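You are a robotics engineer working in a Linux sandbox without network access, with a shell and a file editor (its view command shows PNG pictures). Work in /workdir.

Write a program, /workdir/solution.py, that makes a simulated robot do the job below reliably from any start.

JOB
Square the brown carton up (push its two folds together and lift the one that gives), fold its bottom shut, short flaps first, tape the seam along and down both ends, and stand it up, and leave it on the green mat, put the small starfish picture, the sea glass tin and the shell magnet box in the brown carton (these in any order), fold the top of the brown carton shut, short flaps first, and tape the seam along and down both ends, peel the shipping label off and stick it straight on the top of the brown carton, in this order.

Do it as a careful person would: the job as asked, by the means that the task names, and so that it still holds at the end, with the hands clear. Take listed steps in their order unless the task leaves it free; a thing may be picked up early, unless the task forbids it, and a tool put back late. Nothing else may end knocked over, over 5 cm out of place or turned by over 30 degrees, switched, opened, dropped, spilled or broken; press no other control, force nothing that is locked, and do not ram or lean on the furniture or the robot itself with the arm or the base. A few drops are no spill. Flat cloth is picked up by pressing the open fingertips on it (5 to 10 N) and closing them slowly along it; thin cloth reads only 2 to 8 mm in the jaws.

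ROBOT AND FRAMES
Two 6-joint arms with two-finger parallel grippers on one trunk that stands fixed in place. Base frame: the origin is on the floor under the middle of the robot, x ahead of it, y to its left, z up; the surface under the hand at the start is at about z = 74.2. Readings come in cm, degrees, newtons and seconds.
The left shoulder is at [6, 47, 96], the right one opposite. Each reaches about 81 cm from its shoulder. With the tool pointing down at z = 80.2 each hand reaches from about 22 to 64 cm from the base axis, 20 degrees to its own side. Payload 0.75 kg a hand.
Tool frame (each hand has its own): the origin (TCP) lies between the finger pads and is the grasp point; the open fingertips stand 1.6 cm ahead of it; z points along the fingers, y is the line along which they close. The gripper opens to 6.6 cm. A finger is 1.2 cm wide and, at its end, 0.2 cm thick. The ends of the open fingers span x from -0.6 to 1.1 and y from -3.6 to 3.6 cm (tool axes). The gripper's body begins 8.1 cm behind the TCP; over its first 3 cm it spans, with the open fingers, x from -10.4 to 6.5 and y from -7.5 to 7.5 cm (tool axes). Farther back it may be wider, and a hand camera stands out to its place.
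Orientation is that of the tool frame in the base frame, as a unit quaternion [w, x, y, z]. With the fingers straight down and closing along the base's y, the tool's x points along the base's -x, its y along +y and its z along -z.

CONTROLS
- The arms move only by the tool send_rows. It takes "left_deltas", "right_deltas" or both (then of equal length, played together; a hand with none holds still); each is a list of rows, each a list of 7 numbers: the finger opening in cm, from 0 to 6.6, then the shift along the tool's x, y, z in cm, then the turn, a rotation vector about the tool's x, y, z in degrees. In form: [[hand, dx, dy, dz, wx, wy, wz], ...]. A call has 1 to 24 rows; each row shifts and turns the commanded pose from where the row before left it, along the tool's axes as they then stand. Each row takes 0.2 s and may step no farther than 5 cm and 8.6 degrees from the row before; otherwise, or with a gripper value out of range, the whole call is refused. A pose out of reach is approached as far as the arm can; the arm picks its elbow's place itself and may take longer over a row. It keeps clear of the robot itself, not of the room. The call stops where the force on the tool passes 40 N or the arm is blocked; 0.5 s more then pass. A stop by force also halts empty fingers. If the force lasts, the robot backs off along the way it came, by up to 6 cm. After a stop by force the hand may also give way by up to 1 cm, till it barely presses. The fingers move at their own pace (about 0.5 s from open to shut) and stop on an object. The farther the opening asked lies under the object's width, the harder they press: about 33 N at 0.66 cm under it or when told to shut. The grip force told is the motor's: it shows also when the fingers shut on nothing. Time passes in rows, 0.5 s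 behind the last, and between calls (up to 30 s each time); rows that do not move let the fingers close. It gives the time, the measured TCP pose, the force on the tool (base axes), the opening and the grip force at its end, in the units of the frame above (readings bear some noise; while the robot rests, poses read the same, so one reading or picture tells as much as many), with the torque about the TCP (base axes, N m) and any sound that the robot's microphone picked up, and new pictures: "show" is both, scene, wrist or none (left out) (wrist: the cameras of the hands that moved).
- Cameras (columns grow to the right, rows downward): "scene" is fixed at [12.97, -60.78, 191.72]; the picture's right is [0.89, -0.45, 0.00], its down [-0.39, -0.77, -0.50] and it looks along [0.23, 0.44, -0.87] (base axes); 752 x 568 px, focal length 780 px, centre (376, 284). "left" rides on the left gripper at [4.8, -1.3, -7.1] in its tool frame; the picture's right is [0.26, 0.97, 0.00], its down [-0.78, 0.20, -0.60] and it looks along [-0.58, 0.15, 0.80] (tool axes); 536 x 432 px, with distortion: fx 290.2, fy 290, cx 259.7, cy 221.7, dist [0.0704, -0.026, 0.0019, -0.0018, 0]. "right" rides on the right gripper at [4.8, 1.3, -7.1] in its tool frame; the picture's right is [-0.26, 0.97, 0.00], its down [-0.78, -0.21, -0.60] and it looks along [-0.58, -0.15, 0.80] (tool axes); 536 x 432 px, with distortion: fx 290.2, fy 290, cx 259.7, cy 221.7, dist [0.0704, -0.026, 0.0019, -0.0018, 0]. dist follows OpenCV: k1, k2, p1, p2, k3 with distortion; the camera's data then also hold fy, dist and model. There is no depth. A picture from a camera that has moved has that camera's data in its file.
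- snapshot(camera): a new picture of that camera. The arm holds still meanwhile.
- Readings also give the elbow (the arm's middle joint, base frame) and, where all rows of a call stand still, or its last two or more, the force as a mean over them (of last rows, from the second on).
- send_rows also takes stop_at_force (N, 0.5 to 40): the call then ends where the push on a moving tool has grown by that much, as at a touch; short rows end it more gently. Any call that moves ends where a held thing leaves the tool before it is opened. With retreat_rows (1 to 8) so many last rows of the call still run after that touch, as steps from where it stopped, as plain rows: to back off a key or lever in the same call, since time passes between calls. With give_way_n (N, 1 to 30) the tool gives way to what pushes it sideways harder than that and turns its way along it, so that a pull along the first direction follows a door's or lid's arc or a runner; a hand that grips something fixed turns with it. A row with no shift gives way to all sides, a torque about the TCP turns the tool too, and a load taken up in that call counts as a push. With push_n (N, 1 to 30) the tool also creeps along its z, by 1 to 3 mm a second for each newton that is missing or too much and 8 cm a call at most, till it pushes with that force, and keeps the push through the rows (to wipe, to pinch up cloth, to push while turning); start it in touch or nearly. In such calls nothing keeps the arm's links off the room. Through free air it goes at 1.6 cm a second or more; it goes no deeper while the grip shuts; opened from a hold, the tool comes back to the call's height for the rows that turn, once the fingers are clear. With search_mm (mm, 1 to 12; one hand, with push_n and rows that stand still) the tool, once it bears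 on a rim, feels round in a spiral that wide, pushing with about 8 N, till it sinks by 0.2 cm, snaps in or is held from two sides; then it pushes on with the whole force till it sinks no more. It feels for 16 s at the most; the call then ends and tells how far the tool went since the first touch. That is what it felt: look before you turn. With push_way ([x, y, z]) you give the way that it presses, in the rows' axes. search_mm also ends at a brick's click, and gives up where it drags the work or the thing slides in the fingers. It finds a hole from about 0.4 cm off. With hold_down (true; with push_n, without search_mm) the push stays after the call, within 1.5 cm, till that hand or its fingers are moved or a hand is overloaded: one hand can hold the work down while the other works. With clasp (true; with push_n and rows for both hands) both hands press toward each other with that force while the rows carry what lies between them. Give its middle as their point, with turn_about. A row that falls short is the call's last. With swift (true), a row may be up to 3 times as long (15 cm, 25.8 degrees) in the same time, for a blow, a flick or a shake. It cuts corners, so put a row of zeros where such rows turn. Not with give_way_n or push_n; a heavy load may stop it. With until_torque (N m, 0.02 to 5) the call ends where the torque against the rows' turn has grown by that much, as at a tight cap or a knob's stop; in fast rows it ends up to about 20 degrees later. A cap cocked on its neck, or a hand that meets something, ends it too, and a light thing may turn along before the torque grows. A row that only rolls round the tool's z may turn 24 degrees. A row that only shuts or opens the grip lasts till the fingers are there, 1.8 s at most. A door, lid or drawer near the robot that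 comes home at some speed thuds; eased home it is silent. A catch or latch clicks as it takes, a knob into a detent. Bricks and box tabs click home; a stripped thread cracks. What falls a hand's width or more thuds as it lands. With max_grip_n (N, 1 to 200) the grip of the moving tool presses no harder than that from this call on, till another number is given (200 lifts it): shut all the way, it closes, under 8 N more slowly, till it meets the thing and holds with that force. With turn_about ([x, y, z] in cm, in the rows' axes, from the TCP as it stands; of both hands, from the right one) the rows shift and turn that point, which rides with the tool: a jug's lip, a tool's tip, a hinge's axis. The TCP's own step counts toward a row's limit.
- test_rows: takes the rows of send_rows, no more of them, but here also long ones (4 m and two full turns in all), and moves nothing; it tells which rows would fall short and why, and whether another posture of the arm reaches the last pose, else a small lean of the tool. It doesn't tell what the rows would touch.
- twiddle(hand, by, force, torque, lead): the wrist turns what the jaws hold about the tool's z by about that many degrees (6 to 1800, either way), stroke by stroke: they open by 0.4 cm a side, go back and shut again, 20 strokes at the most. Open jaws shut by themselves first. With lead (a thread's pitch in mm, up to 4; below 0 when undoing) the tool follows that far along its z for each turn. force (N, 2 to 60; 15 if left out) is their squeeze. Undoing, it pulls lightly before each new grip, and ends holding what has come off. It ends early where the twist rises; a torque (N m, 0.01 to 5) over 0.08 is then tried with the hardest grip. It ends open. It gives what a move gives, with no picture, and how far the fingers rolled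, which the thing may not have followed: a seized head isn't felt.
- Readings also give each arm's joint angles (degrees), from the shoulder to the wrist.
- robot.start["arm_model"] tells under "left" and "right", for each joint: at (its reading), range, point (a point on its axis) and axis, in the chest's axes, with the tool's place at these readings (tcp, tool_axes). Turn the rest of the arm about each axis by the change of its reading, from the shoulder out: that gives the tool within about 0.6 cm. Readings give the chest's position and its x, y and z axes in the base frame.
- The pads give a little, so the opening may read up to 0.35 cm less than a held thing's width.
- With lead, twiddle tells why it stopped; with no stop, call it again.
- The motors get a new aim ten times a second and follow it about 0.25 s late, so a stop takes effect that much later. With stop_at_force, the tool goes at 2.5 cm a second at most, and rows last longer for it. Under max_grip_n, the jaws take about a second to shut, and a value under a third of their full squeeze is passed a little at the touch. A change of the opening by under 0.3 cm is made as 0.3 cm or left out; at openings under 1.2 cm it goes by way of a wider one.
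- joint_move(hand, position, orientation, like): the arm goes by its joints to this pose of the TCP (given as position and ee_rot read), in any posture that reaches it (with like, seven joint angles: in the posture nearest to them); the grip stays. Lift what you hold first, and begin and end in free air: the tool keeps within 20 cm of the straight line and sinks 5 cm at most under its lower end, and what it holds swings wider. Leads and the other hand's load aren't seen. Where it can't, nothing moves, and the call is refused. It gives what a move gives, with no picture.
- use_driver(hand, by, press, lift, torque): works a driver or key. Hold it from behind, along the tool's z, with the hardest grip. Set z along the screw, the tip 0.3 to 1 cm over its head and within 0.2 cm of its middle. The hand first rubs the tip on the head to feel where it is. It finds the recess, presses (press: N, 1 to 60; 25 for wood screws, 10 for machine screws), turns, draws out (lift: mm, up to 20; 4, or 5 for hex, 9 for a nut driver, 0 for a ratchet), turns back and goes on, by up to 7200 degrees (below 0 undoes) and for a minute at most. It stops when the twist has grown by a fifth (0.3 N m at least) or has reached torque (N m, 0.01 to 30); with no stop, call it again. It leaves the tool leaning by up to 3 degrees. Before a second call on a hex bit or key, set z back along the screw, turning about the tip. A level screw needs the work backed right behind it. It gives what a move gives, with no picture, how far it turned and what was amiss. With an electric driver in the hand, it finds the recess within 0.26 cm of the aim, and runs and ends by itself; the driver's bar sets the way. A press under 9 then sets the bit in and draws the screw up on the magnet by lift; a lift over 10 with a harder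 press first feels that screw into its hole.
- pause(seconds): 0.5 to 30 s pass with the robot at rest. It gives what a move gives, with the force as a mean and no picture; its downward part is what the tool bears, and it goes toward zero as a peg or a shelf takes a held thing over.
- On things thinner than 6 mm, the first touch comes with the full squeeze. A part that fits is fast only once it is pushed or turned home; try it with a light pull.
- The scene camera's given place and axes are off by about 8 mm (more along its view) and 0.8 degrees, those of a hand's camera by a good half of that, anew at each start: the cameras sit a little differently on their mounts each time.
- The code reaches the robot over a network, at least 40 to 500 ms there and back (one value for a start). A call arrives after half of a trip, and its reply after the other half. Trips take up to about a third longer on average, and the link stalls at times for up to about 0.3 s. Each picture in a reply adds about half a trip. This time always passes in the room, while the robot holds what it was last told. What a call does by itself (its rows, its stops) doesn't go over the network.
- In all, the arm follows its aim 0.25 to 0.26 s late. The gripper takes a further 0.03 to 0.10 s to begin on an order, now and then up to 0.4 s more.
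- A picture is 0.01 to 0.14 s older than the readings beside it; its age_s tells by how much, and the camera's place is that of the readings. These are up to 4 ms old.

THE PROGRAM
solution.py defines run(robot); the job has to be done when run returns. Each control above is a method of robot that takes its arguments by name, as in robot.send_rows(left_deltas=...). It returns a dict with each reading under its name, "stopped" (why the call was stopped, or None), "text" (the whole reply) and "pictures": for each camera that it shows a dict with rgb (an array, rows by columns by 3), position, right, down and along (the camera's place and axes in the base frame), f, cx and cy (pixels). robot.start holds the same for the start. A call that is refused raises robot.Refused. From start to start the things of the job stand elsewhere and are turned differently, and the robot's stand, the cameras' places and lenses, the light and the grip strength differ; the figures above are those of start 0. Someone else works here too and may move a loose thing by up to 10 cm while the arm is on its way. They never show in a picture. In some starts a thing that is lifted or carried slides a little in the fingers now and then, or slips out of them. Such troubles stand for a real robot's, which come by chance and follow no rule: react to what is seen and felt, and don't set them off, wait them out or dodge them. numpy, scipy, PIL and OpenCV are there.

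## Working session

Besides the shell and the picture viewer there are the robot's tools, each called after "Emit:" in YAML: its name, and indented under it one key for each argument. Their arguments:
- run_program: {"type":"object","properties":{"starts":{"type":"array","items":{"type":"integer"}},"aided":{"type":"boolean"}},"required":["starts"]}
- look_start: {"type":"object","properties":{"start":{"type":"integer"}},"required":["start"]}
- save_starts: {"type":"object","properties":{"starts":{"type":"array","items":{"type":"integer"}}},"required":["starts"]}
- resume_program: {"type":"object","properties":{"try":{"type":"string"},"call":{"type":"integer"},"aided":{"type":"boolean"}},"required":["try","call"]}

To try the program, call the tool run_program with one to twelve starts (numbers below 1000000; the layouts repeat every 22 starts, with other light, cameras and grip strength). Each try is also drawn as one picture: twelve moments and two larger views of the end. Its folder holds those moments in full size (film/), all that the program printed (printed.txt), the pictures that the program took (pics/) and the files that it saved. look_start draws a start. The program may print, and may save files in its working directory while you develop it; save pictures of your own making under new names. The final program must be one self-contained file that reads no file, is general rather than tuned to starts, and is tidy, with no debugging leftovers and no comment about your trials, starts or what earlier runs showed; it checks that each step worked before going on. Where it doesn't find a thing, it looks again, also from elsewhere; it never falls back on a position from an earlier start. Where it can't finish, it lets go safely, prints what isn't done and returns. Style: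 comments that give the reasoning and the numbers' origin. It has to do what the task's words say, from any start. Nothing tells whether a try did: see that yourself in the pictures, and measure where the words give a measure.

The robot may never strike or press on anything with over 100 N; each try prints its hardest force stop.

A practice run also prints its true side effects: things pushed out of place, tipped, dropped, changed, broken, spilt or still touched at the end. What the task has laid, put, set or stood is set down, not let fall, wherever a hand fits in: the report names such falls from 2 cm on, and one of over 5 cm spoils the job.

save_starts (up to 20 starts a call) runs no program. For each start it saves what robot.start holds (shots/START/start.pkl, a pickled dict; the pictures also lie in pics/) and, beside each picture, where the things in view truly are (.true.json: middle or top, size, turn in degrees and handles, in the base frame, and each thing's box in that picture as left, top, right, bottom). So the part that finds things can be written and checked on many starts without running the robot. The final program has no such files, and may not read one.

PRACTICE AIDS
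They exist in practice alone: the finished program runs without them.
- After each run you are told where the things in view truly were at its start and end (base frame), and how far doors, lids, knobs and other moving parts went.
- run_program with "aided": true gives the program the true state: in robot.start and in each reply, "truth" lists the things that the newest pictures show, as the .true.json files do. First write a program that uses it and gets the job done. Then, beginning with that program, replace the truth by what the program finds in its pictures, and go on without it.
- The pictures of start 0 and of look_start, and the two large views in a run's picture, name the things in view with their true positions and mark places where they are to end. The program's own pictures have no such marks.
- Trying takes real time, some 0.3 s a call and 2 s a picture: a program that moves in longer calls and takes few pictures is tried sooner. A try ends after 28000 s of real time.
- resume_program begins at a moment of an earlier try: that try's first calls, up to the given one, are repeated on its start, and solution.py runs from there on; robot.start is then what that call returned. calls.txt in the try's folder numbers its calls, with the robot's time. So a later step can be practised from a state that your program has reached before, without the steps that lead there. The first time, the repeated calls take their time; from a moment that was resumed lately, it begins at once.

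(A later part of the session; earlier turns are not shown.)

```bash
cd /workdir; cat src/f_sight.py src/g_square.py
```

```text
# ----------------------------------------------------------------------------
# Looking: where the mat, the carton and the loose things are.
# ----------------------------------------------------------------------------
# What the arms keep off without looking: all that lies low on the table, and the leaflet,
# a tent 27 cm high whose front leans back by 20 degrees, from 4 cm or more behind the mat.
LOW_THINGS = (pose((55, 0, TABLE)), vec(38, 70, 6))
LEAFLET = (pose((61.5, -11, TABLE), rot(Y, 20)) @ pose((12, 0, 14)), vec(12, 31, 14))
GRID = slab(range(-14, 15, 2), range(-20, 21, 2), MAT)


class Sight(Mover):
    def __init__(self, robot):
        super().__init__(robot)
        self.scene = self.scene_as_told = View(robot.start["pictures"]["scene"]).pose
        self.mat = self.carton = None
        self.places = {}  # {kind: pose} of what lies on the table
        self.sightings = []  # of the mat's grid
        self.clutter = False  # scene pixels that have the carton's colour but are not the carton

    def things(self, but=None):
        leaflet = shifted(LEAFLET[0], X * (0 if self.mat is None else max(0, self.mat[0, 3] - 42.5))), LEAFLET[1]
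        return [leaflet] + [(M @ B, half) for kind, M in self.places.items() if kind is not but for B, half in kind.boxes]

    def obstacles(self):
        return [LOW_THINGS] + self.things() + (self.carton.boxes() if self.carton else [])

    def look(self, arm=None):
        """A picture from a hand's camera, or else from the scene camera."""
        name = arm.name if arm else "scene"
        self.take(self.robot.pause(seconds=0.5))
        view = View(self.robot.snapshot(camera=name)["pictures"][name])
        if arm:
            view.pose = arm.read @ arm.mount
            view.hide(arm.shape()[:2] + self.other(arm).shape())
        else:
            view.pose = self.scene
            view.hide(self.left.shape() + self.right.shape())
            view.clear *= np.logical_not(self.clutter & (view.card > 0.2))
        return view

    def find_mat(self):
        """The mat and the flat carton, as the scene camera tells them before it is calibrated."""
        for posture in (PARK, PARK + vec(-30, -25, 0, 0, 0, 0)):
            for arm in self.arms:
                self.travel(arm, posture)
            view = self.look()
            mat, _ = view.search(GREEN_MAT, (45, 0), 25, GREEN_MAT.turns, 0.5)
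            flat, _ = view.search(FLAT_CARTON, mat, 18, FLAT_CARTON.turns, 0.5)

            def parts(p):
                return GREEN_MAT.at(level_pose(*p[:3])) + Carton("lying", *p[3:], skew=2).parts()

            fit, agreement = view.match([view.green, view.card], parts, (*mat, *flat), (2, 2, 4) * 2)
            if agreement > 0.8:
                self.mat, self.carton = level_pose(*fit[:3]), Carton("lying", *fit[3:], skew=2)
                carton = cv2.dilate(view.paint(self.carton.parts()), np.ones((13, 13))) > 0
                self.clutter = cv2.dilate(np.uint8((view.card > 0.2) & ~carton), np.ones((3, 3))) > 0
                return
        raise Trouble("the mat with the flat carton was not found")

    def grid_views(self, arm):
        """Joint angles from which the hand's camera sees much of the grid, each unlike those before."""
        rng, boxes, (M, half), views = np.random.default_rng(len(self.sightings)), self.obstacles(), self.carton.bounds(), []
        spots = place(self.mat, GRID)
        spots = spots[(np.abs(place(inv(M), spots)) > half + 0.5).any(1)]
        for _ in range(1500):
            way = rot_exp((*rng.normal(size=2) * 22, 0)) @ -Z
            R = axes(way, x=rng.normal(size=3)) @ rot(X, -12)  # the fingers hide the lower part of the picture
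            camera = pose(rng.choice(spots) - way * rng.uniform(22, 32), R)
            Q, margin = arm.follow(arm.ik(camera @ inv(arm.mount))[0][rng.integers(2)], [camera @ inv(arm.mount)])
            if margin > 8 and way[2] < -0.75 and arm.clearance(Q, boxes, self.other(arm))[0] > 3:
                x, y, z = place(inv(camera), spots).T
                rays = spots + np.linspace(0, 1, 25)[:, None, None] * (camera[:3, 3] - spots)
                hidden = (np.abs(place(inv(M), rays)) < half).all(2).any(0)
                views.append((Q[0], ((abs(x) < 0.8 * z) & (abs(y + 0.3 * z) < 0.4 * z) & ~hidden).sum()))
        taken = [motors + arm.zero for a, motors, *_ in self.sightings if a is arm]
        for _ in range(min(10, len(views))):
            q, _ = max(views, key=lambda v: v[1] * min([norm(v[0] - t) for t in taken] + [130]))
            taken.append(q)
            yield q

    def calibrate(self, wanted):
        """Take so many more pictures of the grid with each hand, then set arms and scene camera by them."""
        for arm in self.arms:
            self.park(self.other(arm))
            enough = len(self.sightings) + wanted
            for q in self.grid_views(arm):
                self.travel(arm, q, grip=6.6)
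                grid = read_grid(self.look(arm), self.mat, self.carton)
                self.sightings += [(arm, arm.motors, *grid)] if grid else []
                if len(self.sightings) == enough:
                    break
        self.park(*self.arms)
        if not self.sightings:
            raise Trouble("the mat's grid could not be read")
        zeros = [arm.zero for arm in self.arms]
        self.mat, self.sightings = calibrate(self.arms, self.sightings, self.mat)
        for arm, zero in zip(self.arms, zeros):
            arm.q = arm.q + arm.zero - zero
        self.scene = self.scene_as_told
        view, carton = self.look(), self.carton

        def camera(p):
            return self.scene @ pose(p[:3], rot_exp(p[3:6]))

        def parts(p):  # moving the things the other way is the same as moving the camera
            things = GREEN_MAT.at(self.mat) + carton.changed(p[6:]).parts()
            return [(place(self.scene @ inv(camera(p)), corners), number) for corners, number in things]

        fit, _ = view.match([view.green, view.card], parts, np.zeros(10), (0.8, 0.8, 1.2, 0.8, 0.8, 0.8, 3, 3, 5, 0.5))
        self.scene, self.carton = camera(fit), carton.changed(fit[6:10])

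    def find_carton(self, *guesses, skew=0.01, flaps=()):
        """Fit the carton to a scene picture, and tell by how many cm it had to be moved.

        It is in one of the guessed states; skew and flaps say how far those may be off the guess.
        """
        view, best = self.look(), None
        spread = (4, 4, 10, skew, *flaps)
        # Someone may have moved it by 10 cm: where the fit is poor, begin from places round about.
        for x, y in [(0, 0)] + [(8 * cos(a), 8 * sin(a)) for a in range(0, 360, 60)]:
            for guess in guesses or [self.carton]:
                def parts(p):
                    return GREEN_MAT.at(self.mat) + start.changed(p).parts()

                start = guess.changed((x, y, 0, 0))
                fit, agreement = view.match([view.green, view.card], parts, np.zeros(len(spread)), spread, (16, 8, 4, 2, 1))
                if best is None or view.misfit < best[0]:
                    best = view.misfit, agreement, start.changed(fit)
            if best[1] > 0.92:
                break
        if best[1] < 0.8:
            raise Trouble("the carton is not as it should be")
        before, self.carton = self.carton, best[2]
        return max(norm(vec(self.carton.x - before.x, self.carton.y - before.y)), abs(self.carton.turn - before.turn) / 5)

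    def look_from(self, arm, spot, far, tilts=(0, 15, 30, 45), sides=range(0, 360, 45)):
        """Look at a spot with a hand's camera, at the first of the tilts that the arm allows.  None if there is none."""
        options, boxes = [], self.obstacles()
        for tilt in tilts:
            for side in sides if tilt else [0]:
                way = pointing(rot(Z, side) @ X, tilt, Y)[:, 2]
                for turn in range(0, 360, 30):
                    M = pose(spot - far * way, axes(way, x=rot(Z, turn) @ X) @ rot(X, -15)) @ inv(arm.mount)
                    Q, margin = arm.posture([M])
                    if margin > 5 and arm.clearance(Q, boxes, self.other(arm))[0] > 2:
                        options.append(Q[0])
            if options:
                self.travel(arm, min(options, key=lambda q: np.abs((q - arm.q) * SWEEP).sum()), grip=6.6)
                return self.look(arm)
        return None

    def bare_mat(self, view):
        """The mat's pixels, as its edge could pass for a thing's."""
        mat = (view.paint(GREEN_MAT.at(self.mat)) > 0) & (view.green > 0.3)
        return cv2.dilate(np.uint8(mat), np.ones((7, 7))) > 0

    def spot(self, view, kind, centre, reach):
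        """The pose of a loose thing in a view, or None."""
        M = view.find(kind, centre, reach, self.bare_mat(view))
        if kind is GUN and M is not None:  # its parts lie at different heights, which the flat pattern ignores
            fit, _ = view.match([view.blue, view.orange], lambda p: GUN.at(M @ level_pose(*p)), (0, 0, 0), (1, 1, 4), (4, 2, 1))
            M = M @ level_pose(*fit)
        return M

    def survey(self, arm, kinds):
        """Find things on an arm's side of the table with its camera."""
        scores = dict.fromkeys(kinds, 0)

        def spots():
            """Where they were last, where the scene camera sees something like them, and then all over."""
            yield from [self.places[kind][:2, 3] for kind in kinds if kind in self.places]
            self.park(arm)
            scene = self.look()
            for kind in kinds:
                if scores[kind] < 0.65:
                    yield scene.search(kind, (50, 32 * arm.side), 25, kind.turns, 0.4, self.bare_mat(scene))[0][:2]
            yield from [(x, y * arm.side) for y in (38, 22, 50) for x in (42, 60, 30)]

        for x, y in spots():
            view = self.look_from(arm, vec(x, y, TABLE + 3), 40)
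            for kind in kinds if view else []:
                M = self.spot(view, kind, (x, y), 25)
                if M is not None and view.score > scores[kind]:
                    self.places[kind], scores[kind] = M, view.score
            if min(scores.values()) > 0.65:
                break
        for kind in kinds:
            if not scores[kind]:
                raise Trouble("the %s was not found" % kind.name)

    def reach_for(self, arm, kind, choose, grip):
        """Bring a hand over a loose thing and look again from there, as it may be moved meanwhile.

        choose gives the path for the thing's pose; its first pose has the thing in the hand's picture.
        """
        for _ in range(5):
            before = self.places[kind]
            path = choose(before)
            self.approach({arm: path}, grip)
            M = self.spot(self.look(arm), kind, before[:2, 3], 12)
            if M is None:
                self.survey(arm, [kind])
                continue
            M = self.places[kind] = pose(M[:3, 3], before[:3, :3]) if kind is TIN else M
            if steps_between(M, before, 1.5, 8) == 1:
                return [M @ inv(before) @ P for P in path]
        raise Trouble("the %s could not be made out from close by" % kind.name)


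# ----------------------------------------------------------------------------
# Squaring the carton up and standing it on its top flaps.
# ----------------------------------------------------------------------------
SPRUNG = 76  # the skew that the carton keeps by itself


class Squaring(Sight):
    def reach_for_carton(self, paths_for, grip, **loose):
        """Bring the hands to the paths for the carton; it may be moved meanwhile, so look again from there."""
        for _ in range(4):
            self.approach(paths_for(self.carton), grip)
            moved = self.find_carton(**loose)
            paths = paths_for(self.carton)
            if moved < 1.5 and all(arm.leads_into(path) for arm, path in paths.items()):
                self.go({arm: path[0] for arm, path in paths.items()}, 1)
                return paths
        raise Trouble("the carton does not stay in its place")

    def squaring_paths(self, carton):
        """Fingertip poses, in a frame under the middle of the lower wall: the walls are 22 and 15 cm."""
        base = level_pose(carton.x, carton.y, carton.turn, MAT) @ pose(-X * HALF_SHORT * cos(carton.skew))

        def at(x, z, tilt):
            return base @ tip_at(vec(x, 0, z), pointing(X, tilt, -Y))

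        def fold(angle, out=0.0):
            """The right fold swings round the lower wall's right edge, against the flank of the finger.

            That flank has to face the left fold: if it faced higher, the carton would ride up it.
            """
            aside, under = np.interp(angle, (2, 10, 45), (0.3, 0, 0.2)), np.interp(angle, (2, 10, 45), (0.35, 0.45, 1.2))
            return at(11 + aside + out + 15 * cos(angle), CARD - under + 15 * sin(angle), np.interp(angle, (10, 45), (-22, -5)))

        first = carton.skew if carton.skew > 8 else 2
        # The left fingertip stands on the mat; its hand leans back before the left wall rises against it.
        left = [at(-13, 7, 30), at(-12.5, 1.5, 30), at(-12.3, 0, 30), at(-11.3, 0, 30)]
        right = [shifted(fold(first, 2), 6 * Z), shifted(fold(first, 1.5), Z), fold(first, 1.2), fold(first)]
        for angle in np.interp(range(7), (0, 1, 2, 6), (first + 8, first + 17, first + 27, 92)):
            left.append(at(-11.2, 0, np.interp(angle, (50, 92), (30, 45))))
            right.append(fold(angle))
        # Let go at 90 degrees it would fall flat again.  Folded on to 130 it springs back to about 76.
        for angle in (6, 12, 20, 28, 37, 45, 30, 15, 5, 0):
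            left.append(at(11 - 21.9 * cos(angle), 0.4 + 21.9 * sin(angle), 45 + angle / 4))
            right.append(at(10.7, 14.3, -8 - angle / 2))
        left += [at(-12.5, 2, 45), at(-15, 8, 45)]
        right += [at(16, 14.3, -15), at(19, 20, -15)]
        return {self.left: left, self.right: right}

    def slide_carton(self, goal):
        """Slide the flat or shut carton under two fingertips, which grip it better than the mat does."""
        def paths_for(carton):
            flat = carton.stance == "lying"
            top = level_pose(carton.x, carton.y, carton.turn, MAT + 0.9) if flat else shifted(carton.rim, CARD * Z)
            spots = ((-10, 0), (11, 0)) if flat else ((-7, 4.5), (7, -4.5))  # beside the tape
            return {arm: [arm.reaching(place(top, (*spot, z))) for z in (6, 2, 0)] for arm, spot in zip(self.arms, spots)}

        for force in (6, 9, 12):
            if norm(vec(self.carton.x - goal.x, self.carton.y - goal.y)) < 1.2 and abs(self.carton.turn - goal.turn) < 4:
                break
            paths = self.reach_for_carton(paths_for, 0)
            start, push = self.carton, {arm: -force * Z for arm in self.arms}
            way = [paths_for(start.changed(share * vec(goal.x - start.x, goal.y - start.y, goal.turn - start.turn, 0)))
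                   for share in (0.25, 0.5, 0.75, 1)]
            self.go({arm: path[1:] for arm, path in paths.items()}, 1)
            self.press(push)
            self.go({arm: [paths[arm][2] for paths in way] for arm in self.arms}, 1, 2)
            self.let_up(*self.arms)
            self.go({arm: path[0] for arm, path in way[-1].items()})
            self.find_carton(goal)

    def squaring_place(self):
        """Where both hands have the most room: mostly aslant, with the right fold beside the gun's slim handle."""
        def room(carton):
            paths = [(arm, path[1:18:2]) for arm, path in self.squaring_paths(carton).items()]
            paths.append((self.left, self.standing_path(carton.squared(SPRUNG))))
            return min(arm.room(path, self.things()) for arm, path in paths)

        places = [self.carton.but(x=x, y=y, turn=turn) for x, turn in ((37, -120), (38.5, -115), (41, -110))
                  for y in (-10, -8.5, -11.5, -7, -13)]
        return max(places, key=lambda carton: min(room(carton), 2))

    def square_up(self):
        left, right = self.arms
        for force in (22, 27, 30):
            if self.carton.skew < 8:
                self.slide_carton(self.squaring_place())
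            paths = self.reach_for_carton(self.squaring_paths, 0)
            along = self.carton.frame[:3, 0] * (force if self.carton.skew < 12 else 3)

            def run(first, last, step, **options):
                self.go({arm: path[first:last + 1] for arm, path in paths.items()}, step, **options)

            run(1, 1, 1)
            self.settle(left, right)
            run(2, 2, 0.4, push={left: -4 * Z})
            self.settle(right)
            run(3, 3, 0.4)
            # Nearly flat, the carton only starts to open under about 20 N; lifted without that it tips as a plank.
            self.press({left: along - 4 * Z, right: -along})
            run(4, 4, 0.4)
            run(5, 6, 0.7, push={left: along / 10 - 2 * Z, right: -along / 10})
            run(7, 10, 0.7, push={left: 0 * Z, right: 0 * Z})
            run(11, 22, 0.7)
            self.carton = self.carton.squared(SPRUNG)
            self.park(right, left)
            self.find_carton(self.carton, self.carton.squared(4), skew=20)
            if self.carton.skew > 60:
                return
        raise Trouble("the carton did not square up")

    def taping_place(self, stance):
        """Across the right arm's line of reach, and so near that its shoulder bears the gun at the far end."""
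        return Carton(stance, np.clip(self.mat[0, 3] - 3, 40, 42), -7, -47)

    def standing_path(self, carton):
        goal = self.taping_place("on flaps")
        at = vec(HALF_SHORT * cos(carton.skew) - 6.5, HALF_SHORT * sin(carton.skew) + CARD / 2, HALF_WALL + FLAP - 2)
        R = axes((sin(20), 0, -cos(20)), x=-X)  # this slant keeps the forearm's roll in range
        # The hand comes in sloping by 12 degrees, which keeps the wrist off the robot's platform.
        reach = [carton.frame @ pose(at + back * Z, rot(X, -12) @ R) for back in (5, 0)]
        # The carton hangs from the flap's crease and droops, so it is carried high until it is upright.
        return reach + [shifted(blend(carton.frame, goal.frame, share), lift * Z) @ pose(at, R) for share, lift in
                        ((0, 7), (0.2, 11), (0.4, 11), (0.6, 10), (0.8, 8), (1, 5), (1, 1.5), (1, -0.2))]

    def stand_on_top_flaps(self):
        """Take the upper bottom flap between the left fingers and swing the carton upright under it."""
        left = self.left
        for _ in range(4):
            path = self.reach_for_carton(lambda carton: {left: self.standing_path(carton)}, 4, skew=5)[left]
            lying, upright = self.carton, self.taping_place("on flaps").but(skew=self.carton.skew)
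            self.go({left: path[1]}, 1)
            self.settle(left)
            self.set_grip(0, left, max_grip_n=200)
            try:
                left.carry(0.12)
                self.go({left: path[2:-1]}, 2, 5)
                self.settle(left)
                self.go({left: path[-1]}, 0.5)
                left.carry()
                states = [upright]
            except Slipped:
                states = [lying, lying.but(x=upright.x, y=upright.y, turn=-85), upright, upright.but(turn=-85)]
            self.set_grip(4, left)
            self.go({left: left.aim @ pose(-7 * Z)})
            self.carton = states[0]
            self.park(left)
            self.find_carton(*states, skew=8)
            if self.carton.stance == "on flaps":
                return
        raise Trouble("the carton could not be stood on its top flaps")
```

```bash
cd /workdir; cat src/h_close.py
```

```text
# ----------------------------------------------------------------------------
# Folding an end of the carton shut and taping it.  Poses are in the frame of the
# rim: x along the seam, toward the right arm's end, and z up.
# ----------------------------------------------------------------------------
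ROLLER = vec(14.15, -5.1, 76.9)  # in the gun's frame; its radius is 1.2
GUN_GRIP = pose((-3.5, -1.7, 76.6), pointing(X, 0, X))  # at the root of the handle, as near the weight as can be
GUN_STRIP = np.vstack([drum(*ROLLER[:2], 1.3, (74.6, 79.4)), slab([8], (2.5, 4), (74.6, 79.4))])  # tape, roll to roller
GUN_BALLS = np.array([(3.9, 0.8, 76.9, 6.3), (*ROLLER, 2.8), (10, -3, 76.9, 3.5)] + [(x, -1.7, 76.9, 2) for x in (-8, -11, -14)])


class Closing(Squaring):
    def bending_pose(self, carton, hinge, along, way, angle, gap, lean):
        """One fingertip on a flap that is bent this way by this angle, with the other so far before it."""
        radius, tilt = np.interp(angle, (40, 90), (6.1, 4.5)), np.interp(angle, (0, 40, 70, 110), (3, 8, 20, 12))
        tip = hinge - 0.4 * Z + radius * (Z * cos(angle) + way * sin(angle)) + 0.3 * (Z * sin(angle) - way * cos(angle))
        # Leaning along the crease, the hand's body stays clear of the other flaps.
        R = axes(pointing(way, tilt, along)[:, 2] - along * np.tan(np.radians(lean)), x=along)
        return carton.rim @ tip_at(tip + gap / 2 * (way * cos(tilt) + Z * sin(tilt)), R)

    def short_flap_pose(self, carton, arm, angle, gap=0.0):
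        along = vec(cos(carton.skew), sin(carton.skew), 0) * arm.side
        # The near camera has to dip in between the long flaps before the hand leans to lift the far one over them.
        lean = np.interp(angle, (105, 140), (10, 21))
        return self.bending_pose(carton, -arm.side * HALF_LONG * X - 2.3 * along, along, np.cross(along, Z), angle, gap, lean)

    def from_both_sides(self, force):
        """A force of the left hand, in the carton's axes, and its mirror image for the right hand."""
        return {arm: self.carton.frame[:3, :3] @ (vec(arm.side, arm.side, 1) * force) for arm in self.arms}

    def pinch_and_bend(self, pose_for, way, goal):
        """Pinch two opposite flaps, pull the carton square and to the goal by them, and bend them to 75 degrees."""
        def paths_for(carton):
            states = [(0, CARD), (11, 0.7), (22, 1), (32, 1.4), (42, 1.7), (46, 3.2), (60, 3.2), (75, 3.2)]
            pinch = {arm: pose_for(carton, arm, 0, CARD) for arm in self.arms}
            return {arm: [shifted(pinch[arm], 4.5 * Z), pinch[arm]] + [pose_for(goal, arm, *state) for state in states]
                    for arm in self.arms}

        paths = self.reach_for_carton(paths_for, 4.5)
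        self.go({arm: path[1] for arm, path in paths.items()}, 1)
        self.settle(*self.arms)
        self.set_grip(0, *self.arms, max_grip_n=8)
        self.go({arm: path[2] for arm, path in paths.items()}, 1, 2)
        self.carton = goal
        # The hands stay upright, so the fingers have to part as the flaps lean over between them.
        for grip, part, ahead, down in ((0, np.s_[3:5], 3, 1), (1.4, np.s_[5:7], 4, 2), (3.2, np.s_[7:], 1, 5)):
            self.left.grip = self.right.grip = grip
            self.go({arm: path[part] for arm, path in paths.items()}, 0.6, push=self.from_both_sides(way * ahead - Z * down))

    def dwell(self):
        self.take(self.robot.pause(seconds=15))  # a crease gives way slowly

    def crease(self, pose_for, way, most):
        """Bend two flaps on from about 75 degrees and let them go: they spring back by about 55 degrees."""
        def bend(angles, step, force):
            self.go({arm: [pose_for(self.carton, arm, angle) for angle in angles] for arm in self.arms}, step,
                    push=self.from_both_sides(force))

        self.left.grip = self.right.grip = 0
        bend((85, 95), 0.6, -5 * Z)
        bend(np.linspace(95, most, 6)[1:], 0.5, 6.5 * (way * cos(most) - Z * sin(most)))
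        self.settle(*self.arms, within=1.2)
        self.dwell()
        bend(np.linspace(most, most - 105, 11)[1:], 1, 0 * Z)
        self.go({arm: shifted(arm.aim, out) for arm, out in self.from_both_sides(4.5 * Z - 1.5 * way).items()})

    def fold_short_flaps(self):
        """The long flaps would jam on short ones that do not rest near 90.  Folded in, these also keep the carton square."""
        def paths_for(carton):
            angles = np.linspace(min(*carton.flaps[:2], 60) - 20, 80, 8)
            paths = {arm: [self.short_flap_pose(carton, arm, angle) for angle in angles] for arm in self.arms}
            return {arm: [shifted(path[0], 4.5 * Z)] + path for arm, path in paths.items()}

        if max(self.carton.flaps[:2]) < 30:
            self.pinch_and_bend(self.short_flap_pose, X, self.taping_place(self.carton.stance).but(flaps=self.carton.flaps))
        else:
            self.go({arm: path[1:] for arm, path in self.reach_for_carton(paths_for, 0).items()}, 0.7)
        self.crease(self.short_flap_pose, X, 146)
        self.carton = self.carton.but(flaps=(85, 85, *self.carton.flaps[2:]))

    def long_flap_pose(self, carton, arm, angle):
        inward = -arm.side * Y
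        back = np.interp(angle, (-75, -15), (2.5, 0.5))  # the edge of a spread flap rides on the finger's shank
        tip = -inward * HALF_SHORT + 5.5 * (Z * cos(angle) + inward * sin(angle)) + back * (Z * sin(angle) - inward * cos(angle))
        # Each arm comes aslant from its own end.  Flatter fingers would lift the carton by its spread flaps.
        slant, least = (60, 45) if arm is self.left else (30, 27)
        tilt = np.interp(angle, (-20, 20, 90), (least, 45, 40))
        return carton.rim @ tip_at(tip, pointing(rot(Z, slant) @ inward, tilt, -arm.side * Z))

    def fold_long_flaps(self):
        """Both at once, so that the pushes cancel.  False if they jam on a short flap."""
        def paths_for(carton):
            first = min(carton.flaps[2:])
            angles = np.maximum((first, first * 0.67 + 7, first * 0.33 + 14, 22, 35, 50, 65, 78, 90), first - 5)
            paths = {arm: [self.long_flap_pose(carton, arm, angle) for angle in angles] for arm in self.arms}
            return {arm: [shifted(path[0], 3.5 * arm.side * carton.frame[:3, 1])] + path for arm, path in paths.items()}

        paths = self.reach_for_carton(paths_for, 0)
        for part in (np.s_[1:3], np.s_[3:6]):
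            self.go({arm: path[part] for arm, path in paths.items()}, 0.5, push=self.from_both_sides((0, -4, -1.5)))
        for force in (4, 4, 7, 7, 10, 10, 13, 13, None):
            if (self.right.lag() - self.left.lag()) @ self.carton.frame[:3, 1] < 1.2:
                break
            if force is None:
                self.go({arm: path[4::-1] for arm, path in paths.items()}, 1, push=self.from_both_sides((0, 0, 0)))
                return False
            self.press(self.from_both_sides((0, -force, -0.3 * force)), 20)
        self.go({arm: path[6:] for arm, path in paths.items()}, 0.5, push=self.from_both_sides((0, 0, -5)))
        self.carton = self.carton.but(flaps=(90,) * 4)
        return True

    def fold_shut(self):
        """Ends with the left hand holding both long flaps down, one fingertip on each."""
        left, right = self.arms
        for _ in range(3):
            if max(self.carton.flaps[2:]) < 25:
                self.fold_short_flaps()
            if self.fold_long_flaps():
                break
        else:
            raise Trouble("the flaps jam")
        self.press({right: -7 * Z})
        self.find_carton()
        rim = self.carton.rim
        self.go({left: shifted(left.aim, rim[:3, :3] @ vec(0, 3, 9))}, 1.5, push={left: 0 * Z})
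        # Its flap has sprung up to 40 degrees; the outer fingertip takes it down again.
        path = [rim @ tip_at(vec(-7.5, y, z), pointing(X, 45, -Z)) for y, z in ((1.2, 8), (1.2, 3), (0.3, 1.5), (0, 0.4))]
        left.grip = 6.6
        self.go({left: path[0]})
        self.settle(left)
        self.go({left: path[1]}, 0.7)
        # 20 N, at a friction of 0.3, keep the carton from sliding under the roller and the tape's pull.
        self.go({left: path[2:]}, 0.4, push={left: -20 * Z})
        self.go({right: shifted(right.aim, rim[:3, :3] @ vec(0, -4, 5))}, 1.5, push={right: 0 * Z})

    def hold_gun(self, grip):
        """grip is the tool's pose in the gun's frame.  The handle is 2.2 cm thick and the gun weighs 4 N."""
        self.gun_grip, gun = grip, inv(grip)
        balls = np.column_stack([place(gun, GUN_BALLS[:, :3]), GUN_BALLS[:, 3]])
        self.right.carry(1.5, balls, 4.0, place(gun, (2, -0.5, 76.9)), place(gun, ROLLER))

    def gun_path(self, home):
        """Tool poses to look at the gun, to reach it, and to raise it.

        Lifted flat, the gun swivels in the fingers, so it is rolled on to its edge with its nose on the table.
        The hand begins with 11 degrees of that roll, which keeps the forearm off the end of its turn.
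        """
        def rolled(point, roll, dip=0):
            return home @ pose(point, rot(Y, dip) @ rot(X, roll)) @ pose(-point)

        # The camera sees nothing beyond its own side of the hand, so the hand looks from a tipped pose.
        look = rolled(GUN_GRIP[:3, 3], 30) @ pose((-2, -1.7, 91), pointing(X, 28, X))
        reach = [rolled(GUN_GRIP[:3, 3], 11) @ GUN_GRIP @ pose(-back * Z) for back in (7, 3, 0)]
        nose = vec(ROLLER[0], ROLLER[1] - 1.2, TABLE)
        options = [[look] + reach + [shifted(rolled(nose, roll, dip), lift * Z) @ GUN_GRIP
                                     for roll, dip, lift in ((25, 1, 0), (most, 3, 0), (most, 5, 9))] for most in (60, 52, 45, 38)]
        return max(options, key=lambda path: min(self.right.posture(path)[1], 5))

    def grip_handle(self, path):
        """Go in along three poses and shut the hand on the gun's handle.  False if it is not there."""
        right = self.right
        self.go({right: path[:2]}, 1.5)
        self.settle(right)
        self.go({right: path[2]}, 0.7)
        self.settle(right)
        self.set_grip(0, right, max_grip_n=200)
        return 1.6 < right.width < 2.7

    def release_handle(self):
        self.right.carry()
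        self.set_grip(5, self.right)
        self.go({self.right: self.right.aim @ pose(-7 * Z)}, 1.5)

    def take_gun(self):
        for _ in range(3):
            path = self.reach_for(self.right, GUN, self.gun_path, 5)
            if self.grip_handle(path[1:4]):
                self.gun_home = self.places.pop(GUN)
                self.hold_gun(GUN_GRIP)
                self.go({self.right: path[4:]}, 1.2, 5)
                return self.hold_gun(GUN_GRIP @ pose(R=rot(Y, 5)))  # its nose sinks by about that much as it comes up
            self.release_handle()
        raise Trouble("the tape gun could not be gripped")

    def bring_gun_home(self):
        """After a slip: find the gun and slide it back to where it lay."""
        right = self.right

        def path(turn, pitch, lean):
            R = rot(X, lean) @ pointing(X, pitch, rot(Z, turn) @ X)
            here, home = (M @ pose(GUN_GRIP[:3, 3], R) for M in (self.places[GUN], self.gun_home))
            return [here @ pose(-back * Z) for back in (7, 3, 0)] + [shifted(blend(here, home, t), 0.3 * Z) for t in (0.1, 0.5, 1)]

        self.places[GUN] = pose((*place(right.read, 4 * Z)[:2], 0))
        self.set_grip(5, right)
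        for _ in range(4):
            self.survey(right, [GUN])
            if steps_between(self.places[GUN], self.gun_home, 2, 8) == 1:
                return
            boxes = self.things(but=GUN) + self.carton.boxes()
            slants = sorted(((pitch, lean) for pitch in (5, -15, 25, -35, 45) for lean in (0, 12, -12)), key=norm)
            best = right.roomiest([path(turn, *slant) for slant in slants for turn in (0, 180)], boxes, 1)
            self.approach({right: best}, 5)
            if self.grip_handle(best[:3]):
                self.go({right: best[3:]}, 1, 4)
                self.places[GUN] = self.gun_home
            self.release_handle()
        raise Trouble("the tape gun could not be brought back to its place")

    def find_gun_in_hand(self):
        """The gun may have slid or swivelled in the fingers, and 6 degrees of that keep the tape from sticking."""
        view, held, pivot = self.look(self.left), self.right.read @ inv(self.gun_grip), pose(self.gun_grip[:3, 3])

        def moved(p):
            return pivot @ pose((p[0], 0, p[1]), rot_exp((0, *p[2:]))) @ inv(pivot)

        def parts(p):
            return [(place(held @ moved(p), GUN_STRIP), 2)] + GUN.at(held @ moved(p))

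        for swivel in (0, 20, 40, -20):
            fit, agreement = view.match([view.blue, view.orange], parts, (0, 0, swivel, 0), (0.3, 0.3, 12, 1))
            if agreement > 0.7:
                self.hold_gun(inv(moved(fit * (1, 1, 1, 0))) @ self.gun_grip)  # the flat pads allow no twist
                break
        return norm(rot_log(GUN_GRIP[:3, :3].T @ self.gun_grip[:3, :3]))

    def put_gun_back(self):
        right = self.right
        path = self.gun_path(self.gun_home)
        down = [P @ inv(GUN_GRIP) @ self.gun_grip for P in path[:2:-1]]
        try:
            self.approach({right: down}, 0)
            self.go({right: down[1:]}, 1, 5)
            self.release_handle()
            self.places[GUN] = self.gun_home
        except Slipped:
            self.bring_gun_home()

    def gun_pose(self, x, z, lean):
        """The tool's pose for the roller at x, z over the seam, and the gun leaning toward +x by so much."""
        R = rot(Y, lean) @ np.column_stack([-Z, X, -Y])
        return self.carton.rim @ pose(vec(x, 0, z) - R @ ROLLER, R) @ self.gun_grip

    def tape_seam(self):
        """Tape sticks only where the roller bears on it: up one end, along the top and down the other end.

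        About 1 N m twists the gun in the fingers, so it leans the way that the roller is pushed.
        """
        left, right = self.arms
        end, top = HALF_LONG + CARD + 1.2, CARD / 2 + 1.2  # of the roller's axis
        low = -4.2  # each strip goes nearly half way down, short of the other's end
        way = ((7, 6, 30), (17, 4, 45), (end, low, 48), (end, 0, 60), (0, top, 15), (-end, top, -30), (-end, low, -60), (-26, -2, 10))
        self.approach({right: [self.gun_pose(*p) for p in way]}, 0)
        if self.find_gun_in_hand() > 16:
            return False
        self.go({right: self.gun_pose(*way[1])})
        self.find_carton()

        def roll(points, push, step=0.45):
            push = self.carton.rim[:3, :3] @ vec(push[0], 0, push[1])
            self.go({right: [self.gun_pose(*p) for p in points]}, step, 4, push={right: push})

        def find_wall(way):
            if not self.feel(right, way * self.carton.rim[:3, 0], 4):
                raise Trouble("the roller did not meet the carton")
            return place(inv(self.carton.rim) @ right.aim, right.point)[0]

        def height():
            return place(inv(self.carton.rim) @ right.read, right.point)[2]

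        roll([(end + 2.3, low, 45)], (0, 0), 1)
        self.settle(right)
        x, self.heard = find_wall(-1), ""
        for force in (6.5, 8.5, 10):
            roll([(x, low, 45)], (-force, 0))
            roll([(x, low + 1, 47)], (-force, 2))  # the tape pulls back with about 3 N as it comes off the roll
            roll([(x, -0.3, 55)], (-force, 3))
            if "rip" in self.heard:
                break
            roll([(x + 1, -1, 55), (x + 1, low, 45)], (0, 0))
        else:
            roll([(x + 3, low, 45), way[1]], (0, 0), 1)
            return False
        roll([(x, 0.5, 55)], (-5, 3))
        for _ in range(3):
            roll([(x - 0.2, top + 0.2 + max(0, right.lag()[2]), 50)], (-3, 3))
            if height() > top - 0.2:
                break
        roll([(x - 1.4, top + 0.3, 35)], (-3, -1))
        roll([(x - 2.5, top, 20)], (-3, -7))
        roll([(0, top, 15)], (-3, -7))
        self.press({right: -6 * Z})
        top = height()

        # Half the seam is enough to keep the flaps shut.  The left hand makes way, and holds beside the tape.
        rim = self.carton.rim
        side = [rim @ tip_at(vec(x, y, z), pointing(unit((1, -1, 0)), 45, -Z)) for x, y, z in ((-6, 9, 7), (0, 5.5, 4), (0, 5.5, 0.4))]
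        self.let_up(left)
        self.go({left: [shifted(left.aim, 2 * Z), shifted(left.aim, rim[:3, :3] @ vec(-4, 0, 6))]}, 1)
        left.grip = 0
        self.go({left: side[:2]})
        self.settle(left)
        self.go({left: side[2]}, 0.7)
        self.press({left: -16 * Z})
        self.find_carton()

        roll([(-5, top, 10), (1.7 - end, top, -15)], (-3, -7))
        for beyond in (0, 0.5, 1, 1.5):
            if height() > top - 0.6:
                roll([(0.3 - end - beyond, top - 0.5, -40)], (-1, -4))
        roll([(-end - 1.2, -0.6, -60)], (0, 0))
        x = find_wall(1)
        roll([(x, -0.8, -60)], (6, -1))
        roll([(x, low - 0.5, -60)], (6, -3))
        # Drawn away, the gun cuts the tape.  It swings about the hand, as the shoulder could not lift it farther out.
        for away, rise, lean in ((1, -0.6, -30), (6.5, -0.3, -12), (9, 0.3, -3), (11, 1, 5), (14, 3, 10)):
            if away < 10 or not self.heard.endswith("snap"):
                roll([(x - away, low + rise, lean)], (0, 0), 0.7)
        if not self.heard.endswith("snap"):
            raise Trouble("the tape was not cut")
        self.let_up(left)
        self.go({right: [self.gun_pose(x - 9, 1, 5), self.gun_pose(x - 4, 7, 10)], left: side[1::-1]}, 1)
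        return True

    def tape_up(self):
        for _ in range(5):
            try:
                self.take_gun()
                taped = self.tape_seam()
                self.put_gun_back()
                if taped:
                    break
            except Slipped:
                self.bring_gun_home()
        else:
            raise Trouble("the tape could not be got to stick")

    def end_is_bare(self, arm):
        """Look at the end wall on an arm's side: tape is redder than the card beside it by 0.5 in log colour."""
        wall = shifted(self.carton.rim, -arm.side * (HALF_LONG + CARD) * self.carton.rim[:3, 0])
        inward = self.carton.turn + (0 if arm is self.left else 180)
        view = self.look_from(arm, place(wall, -2 * Z), 24, (50, 40, 60), inward + vec(0, -20, 20, -40, 40))
        self.park(arm)
        if view is None:
            return False
        middle, beside = (view.sample(view.redness - view.blueness, place(wall, slab([0], ys, (-1.5, -2, -2.5, -3)))[None])
                          for ys in ((-1, -0.5, 0, 0.5, 1), (-6, -5, -4.5, 4.5, 5, 6)))
        return np.median(middle) < np.median(beside) + 0.15

    def close_end(self):
        self.fold_shut()
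        self.tape_up()
        self.park(self.right, self.left)
        self.find_carton()
        if any(self.end_is_bare(arm) for arm in self.arms):
            raise Trouble("the tape does not reach down both ends")
```

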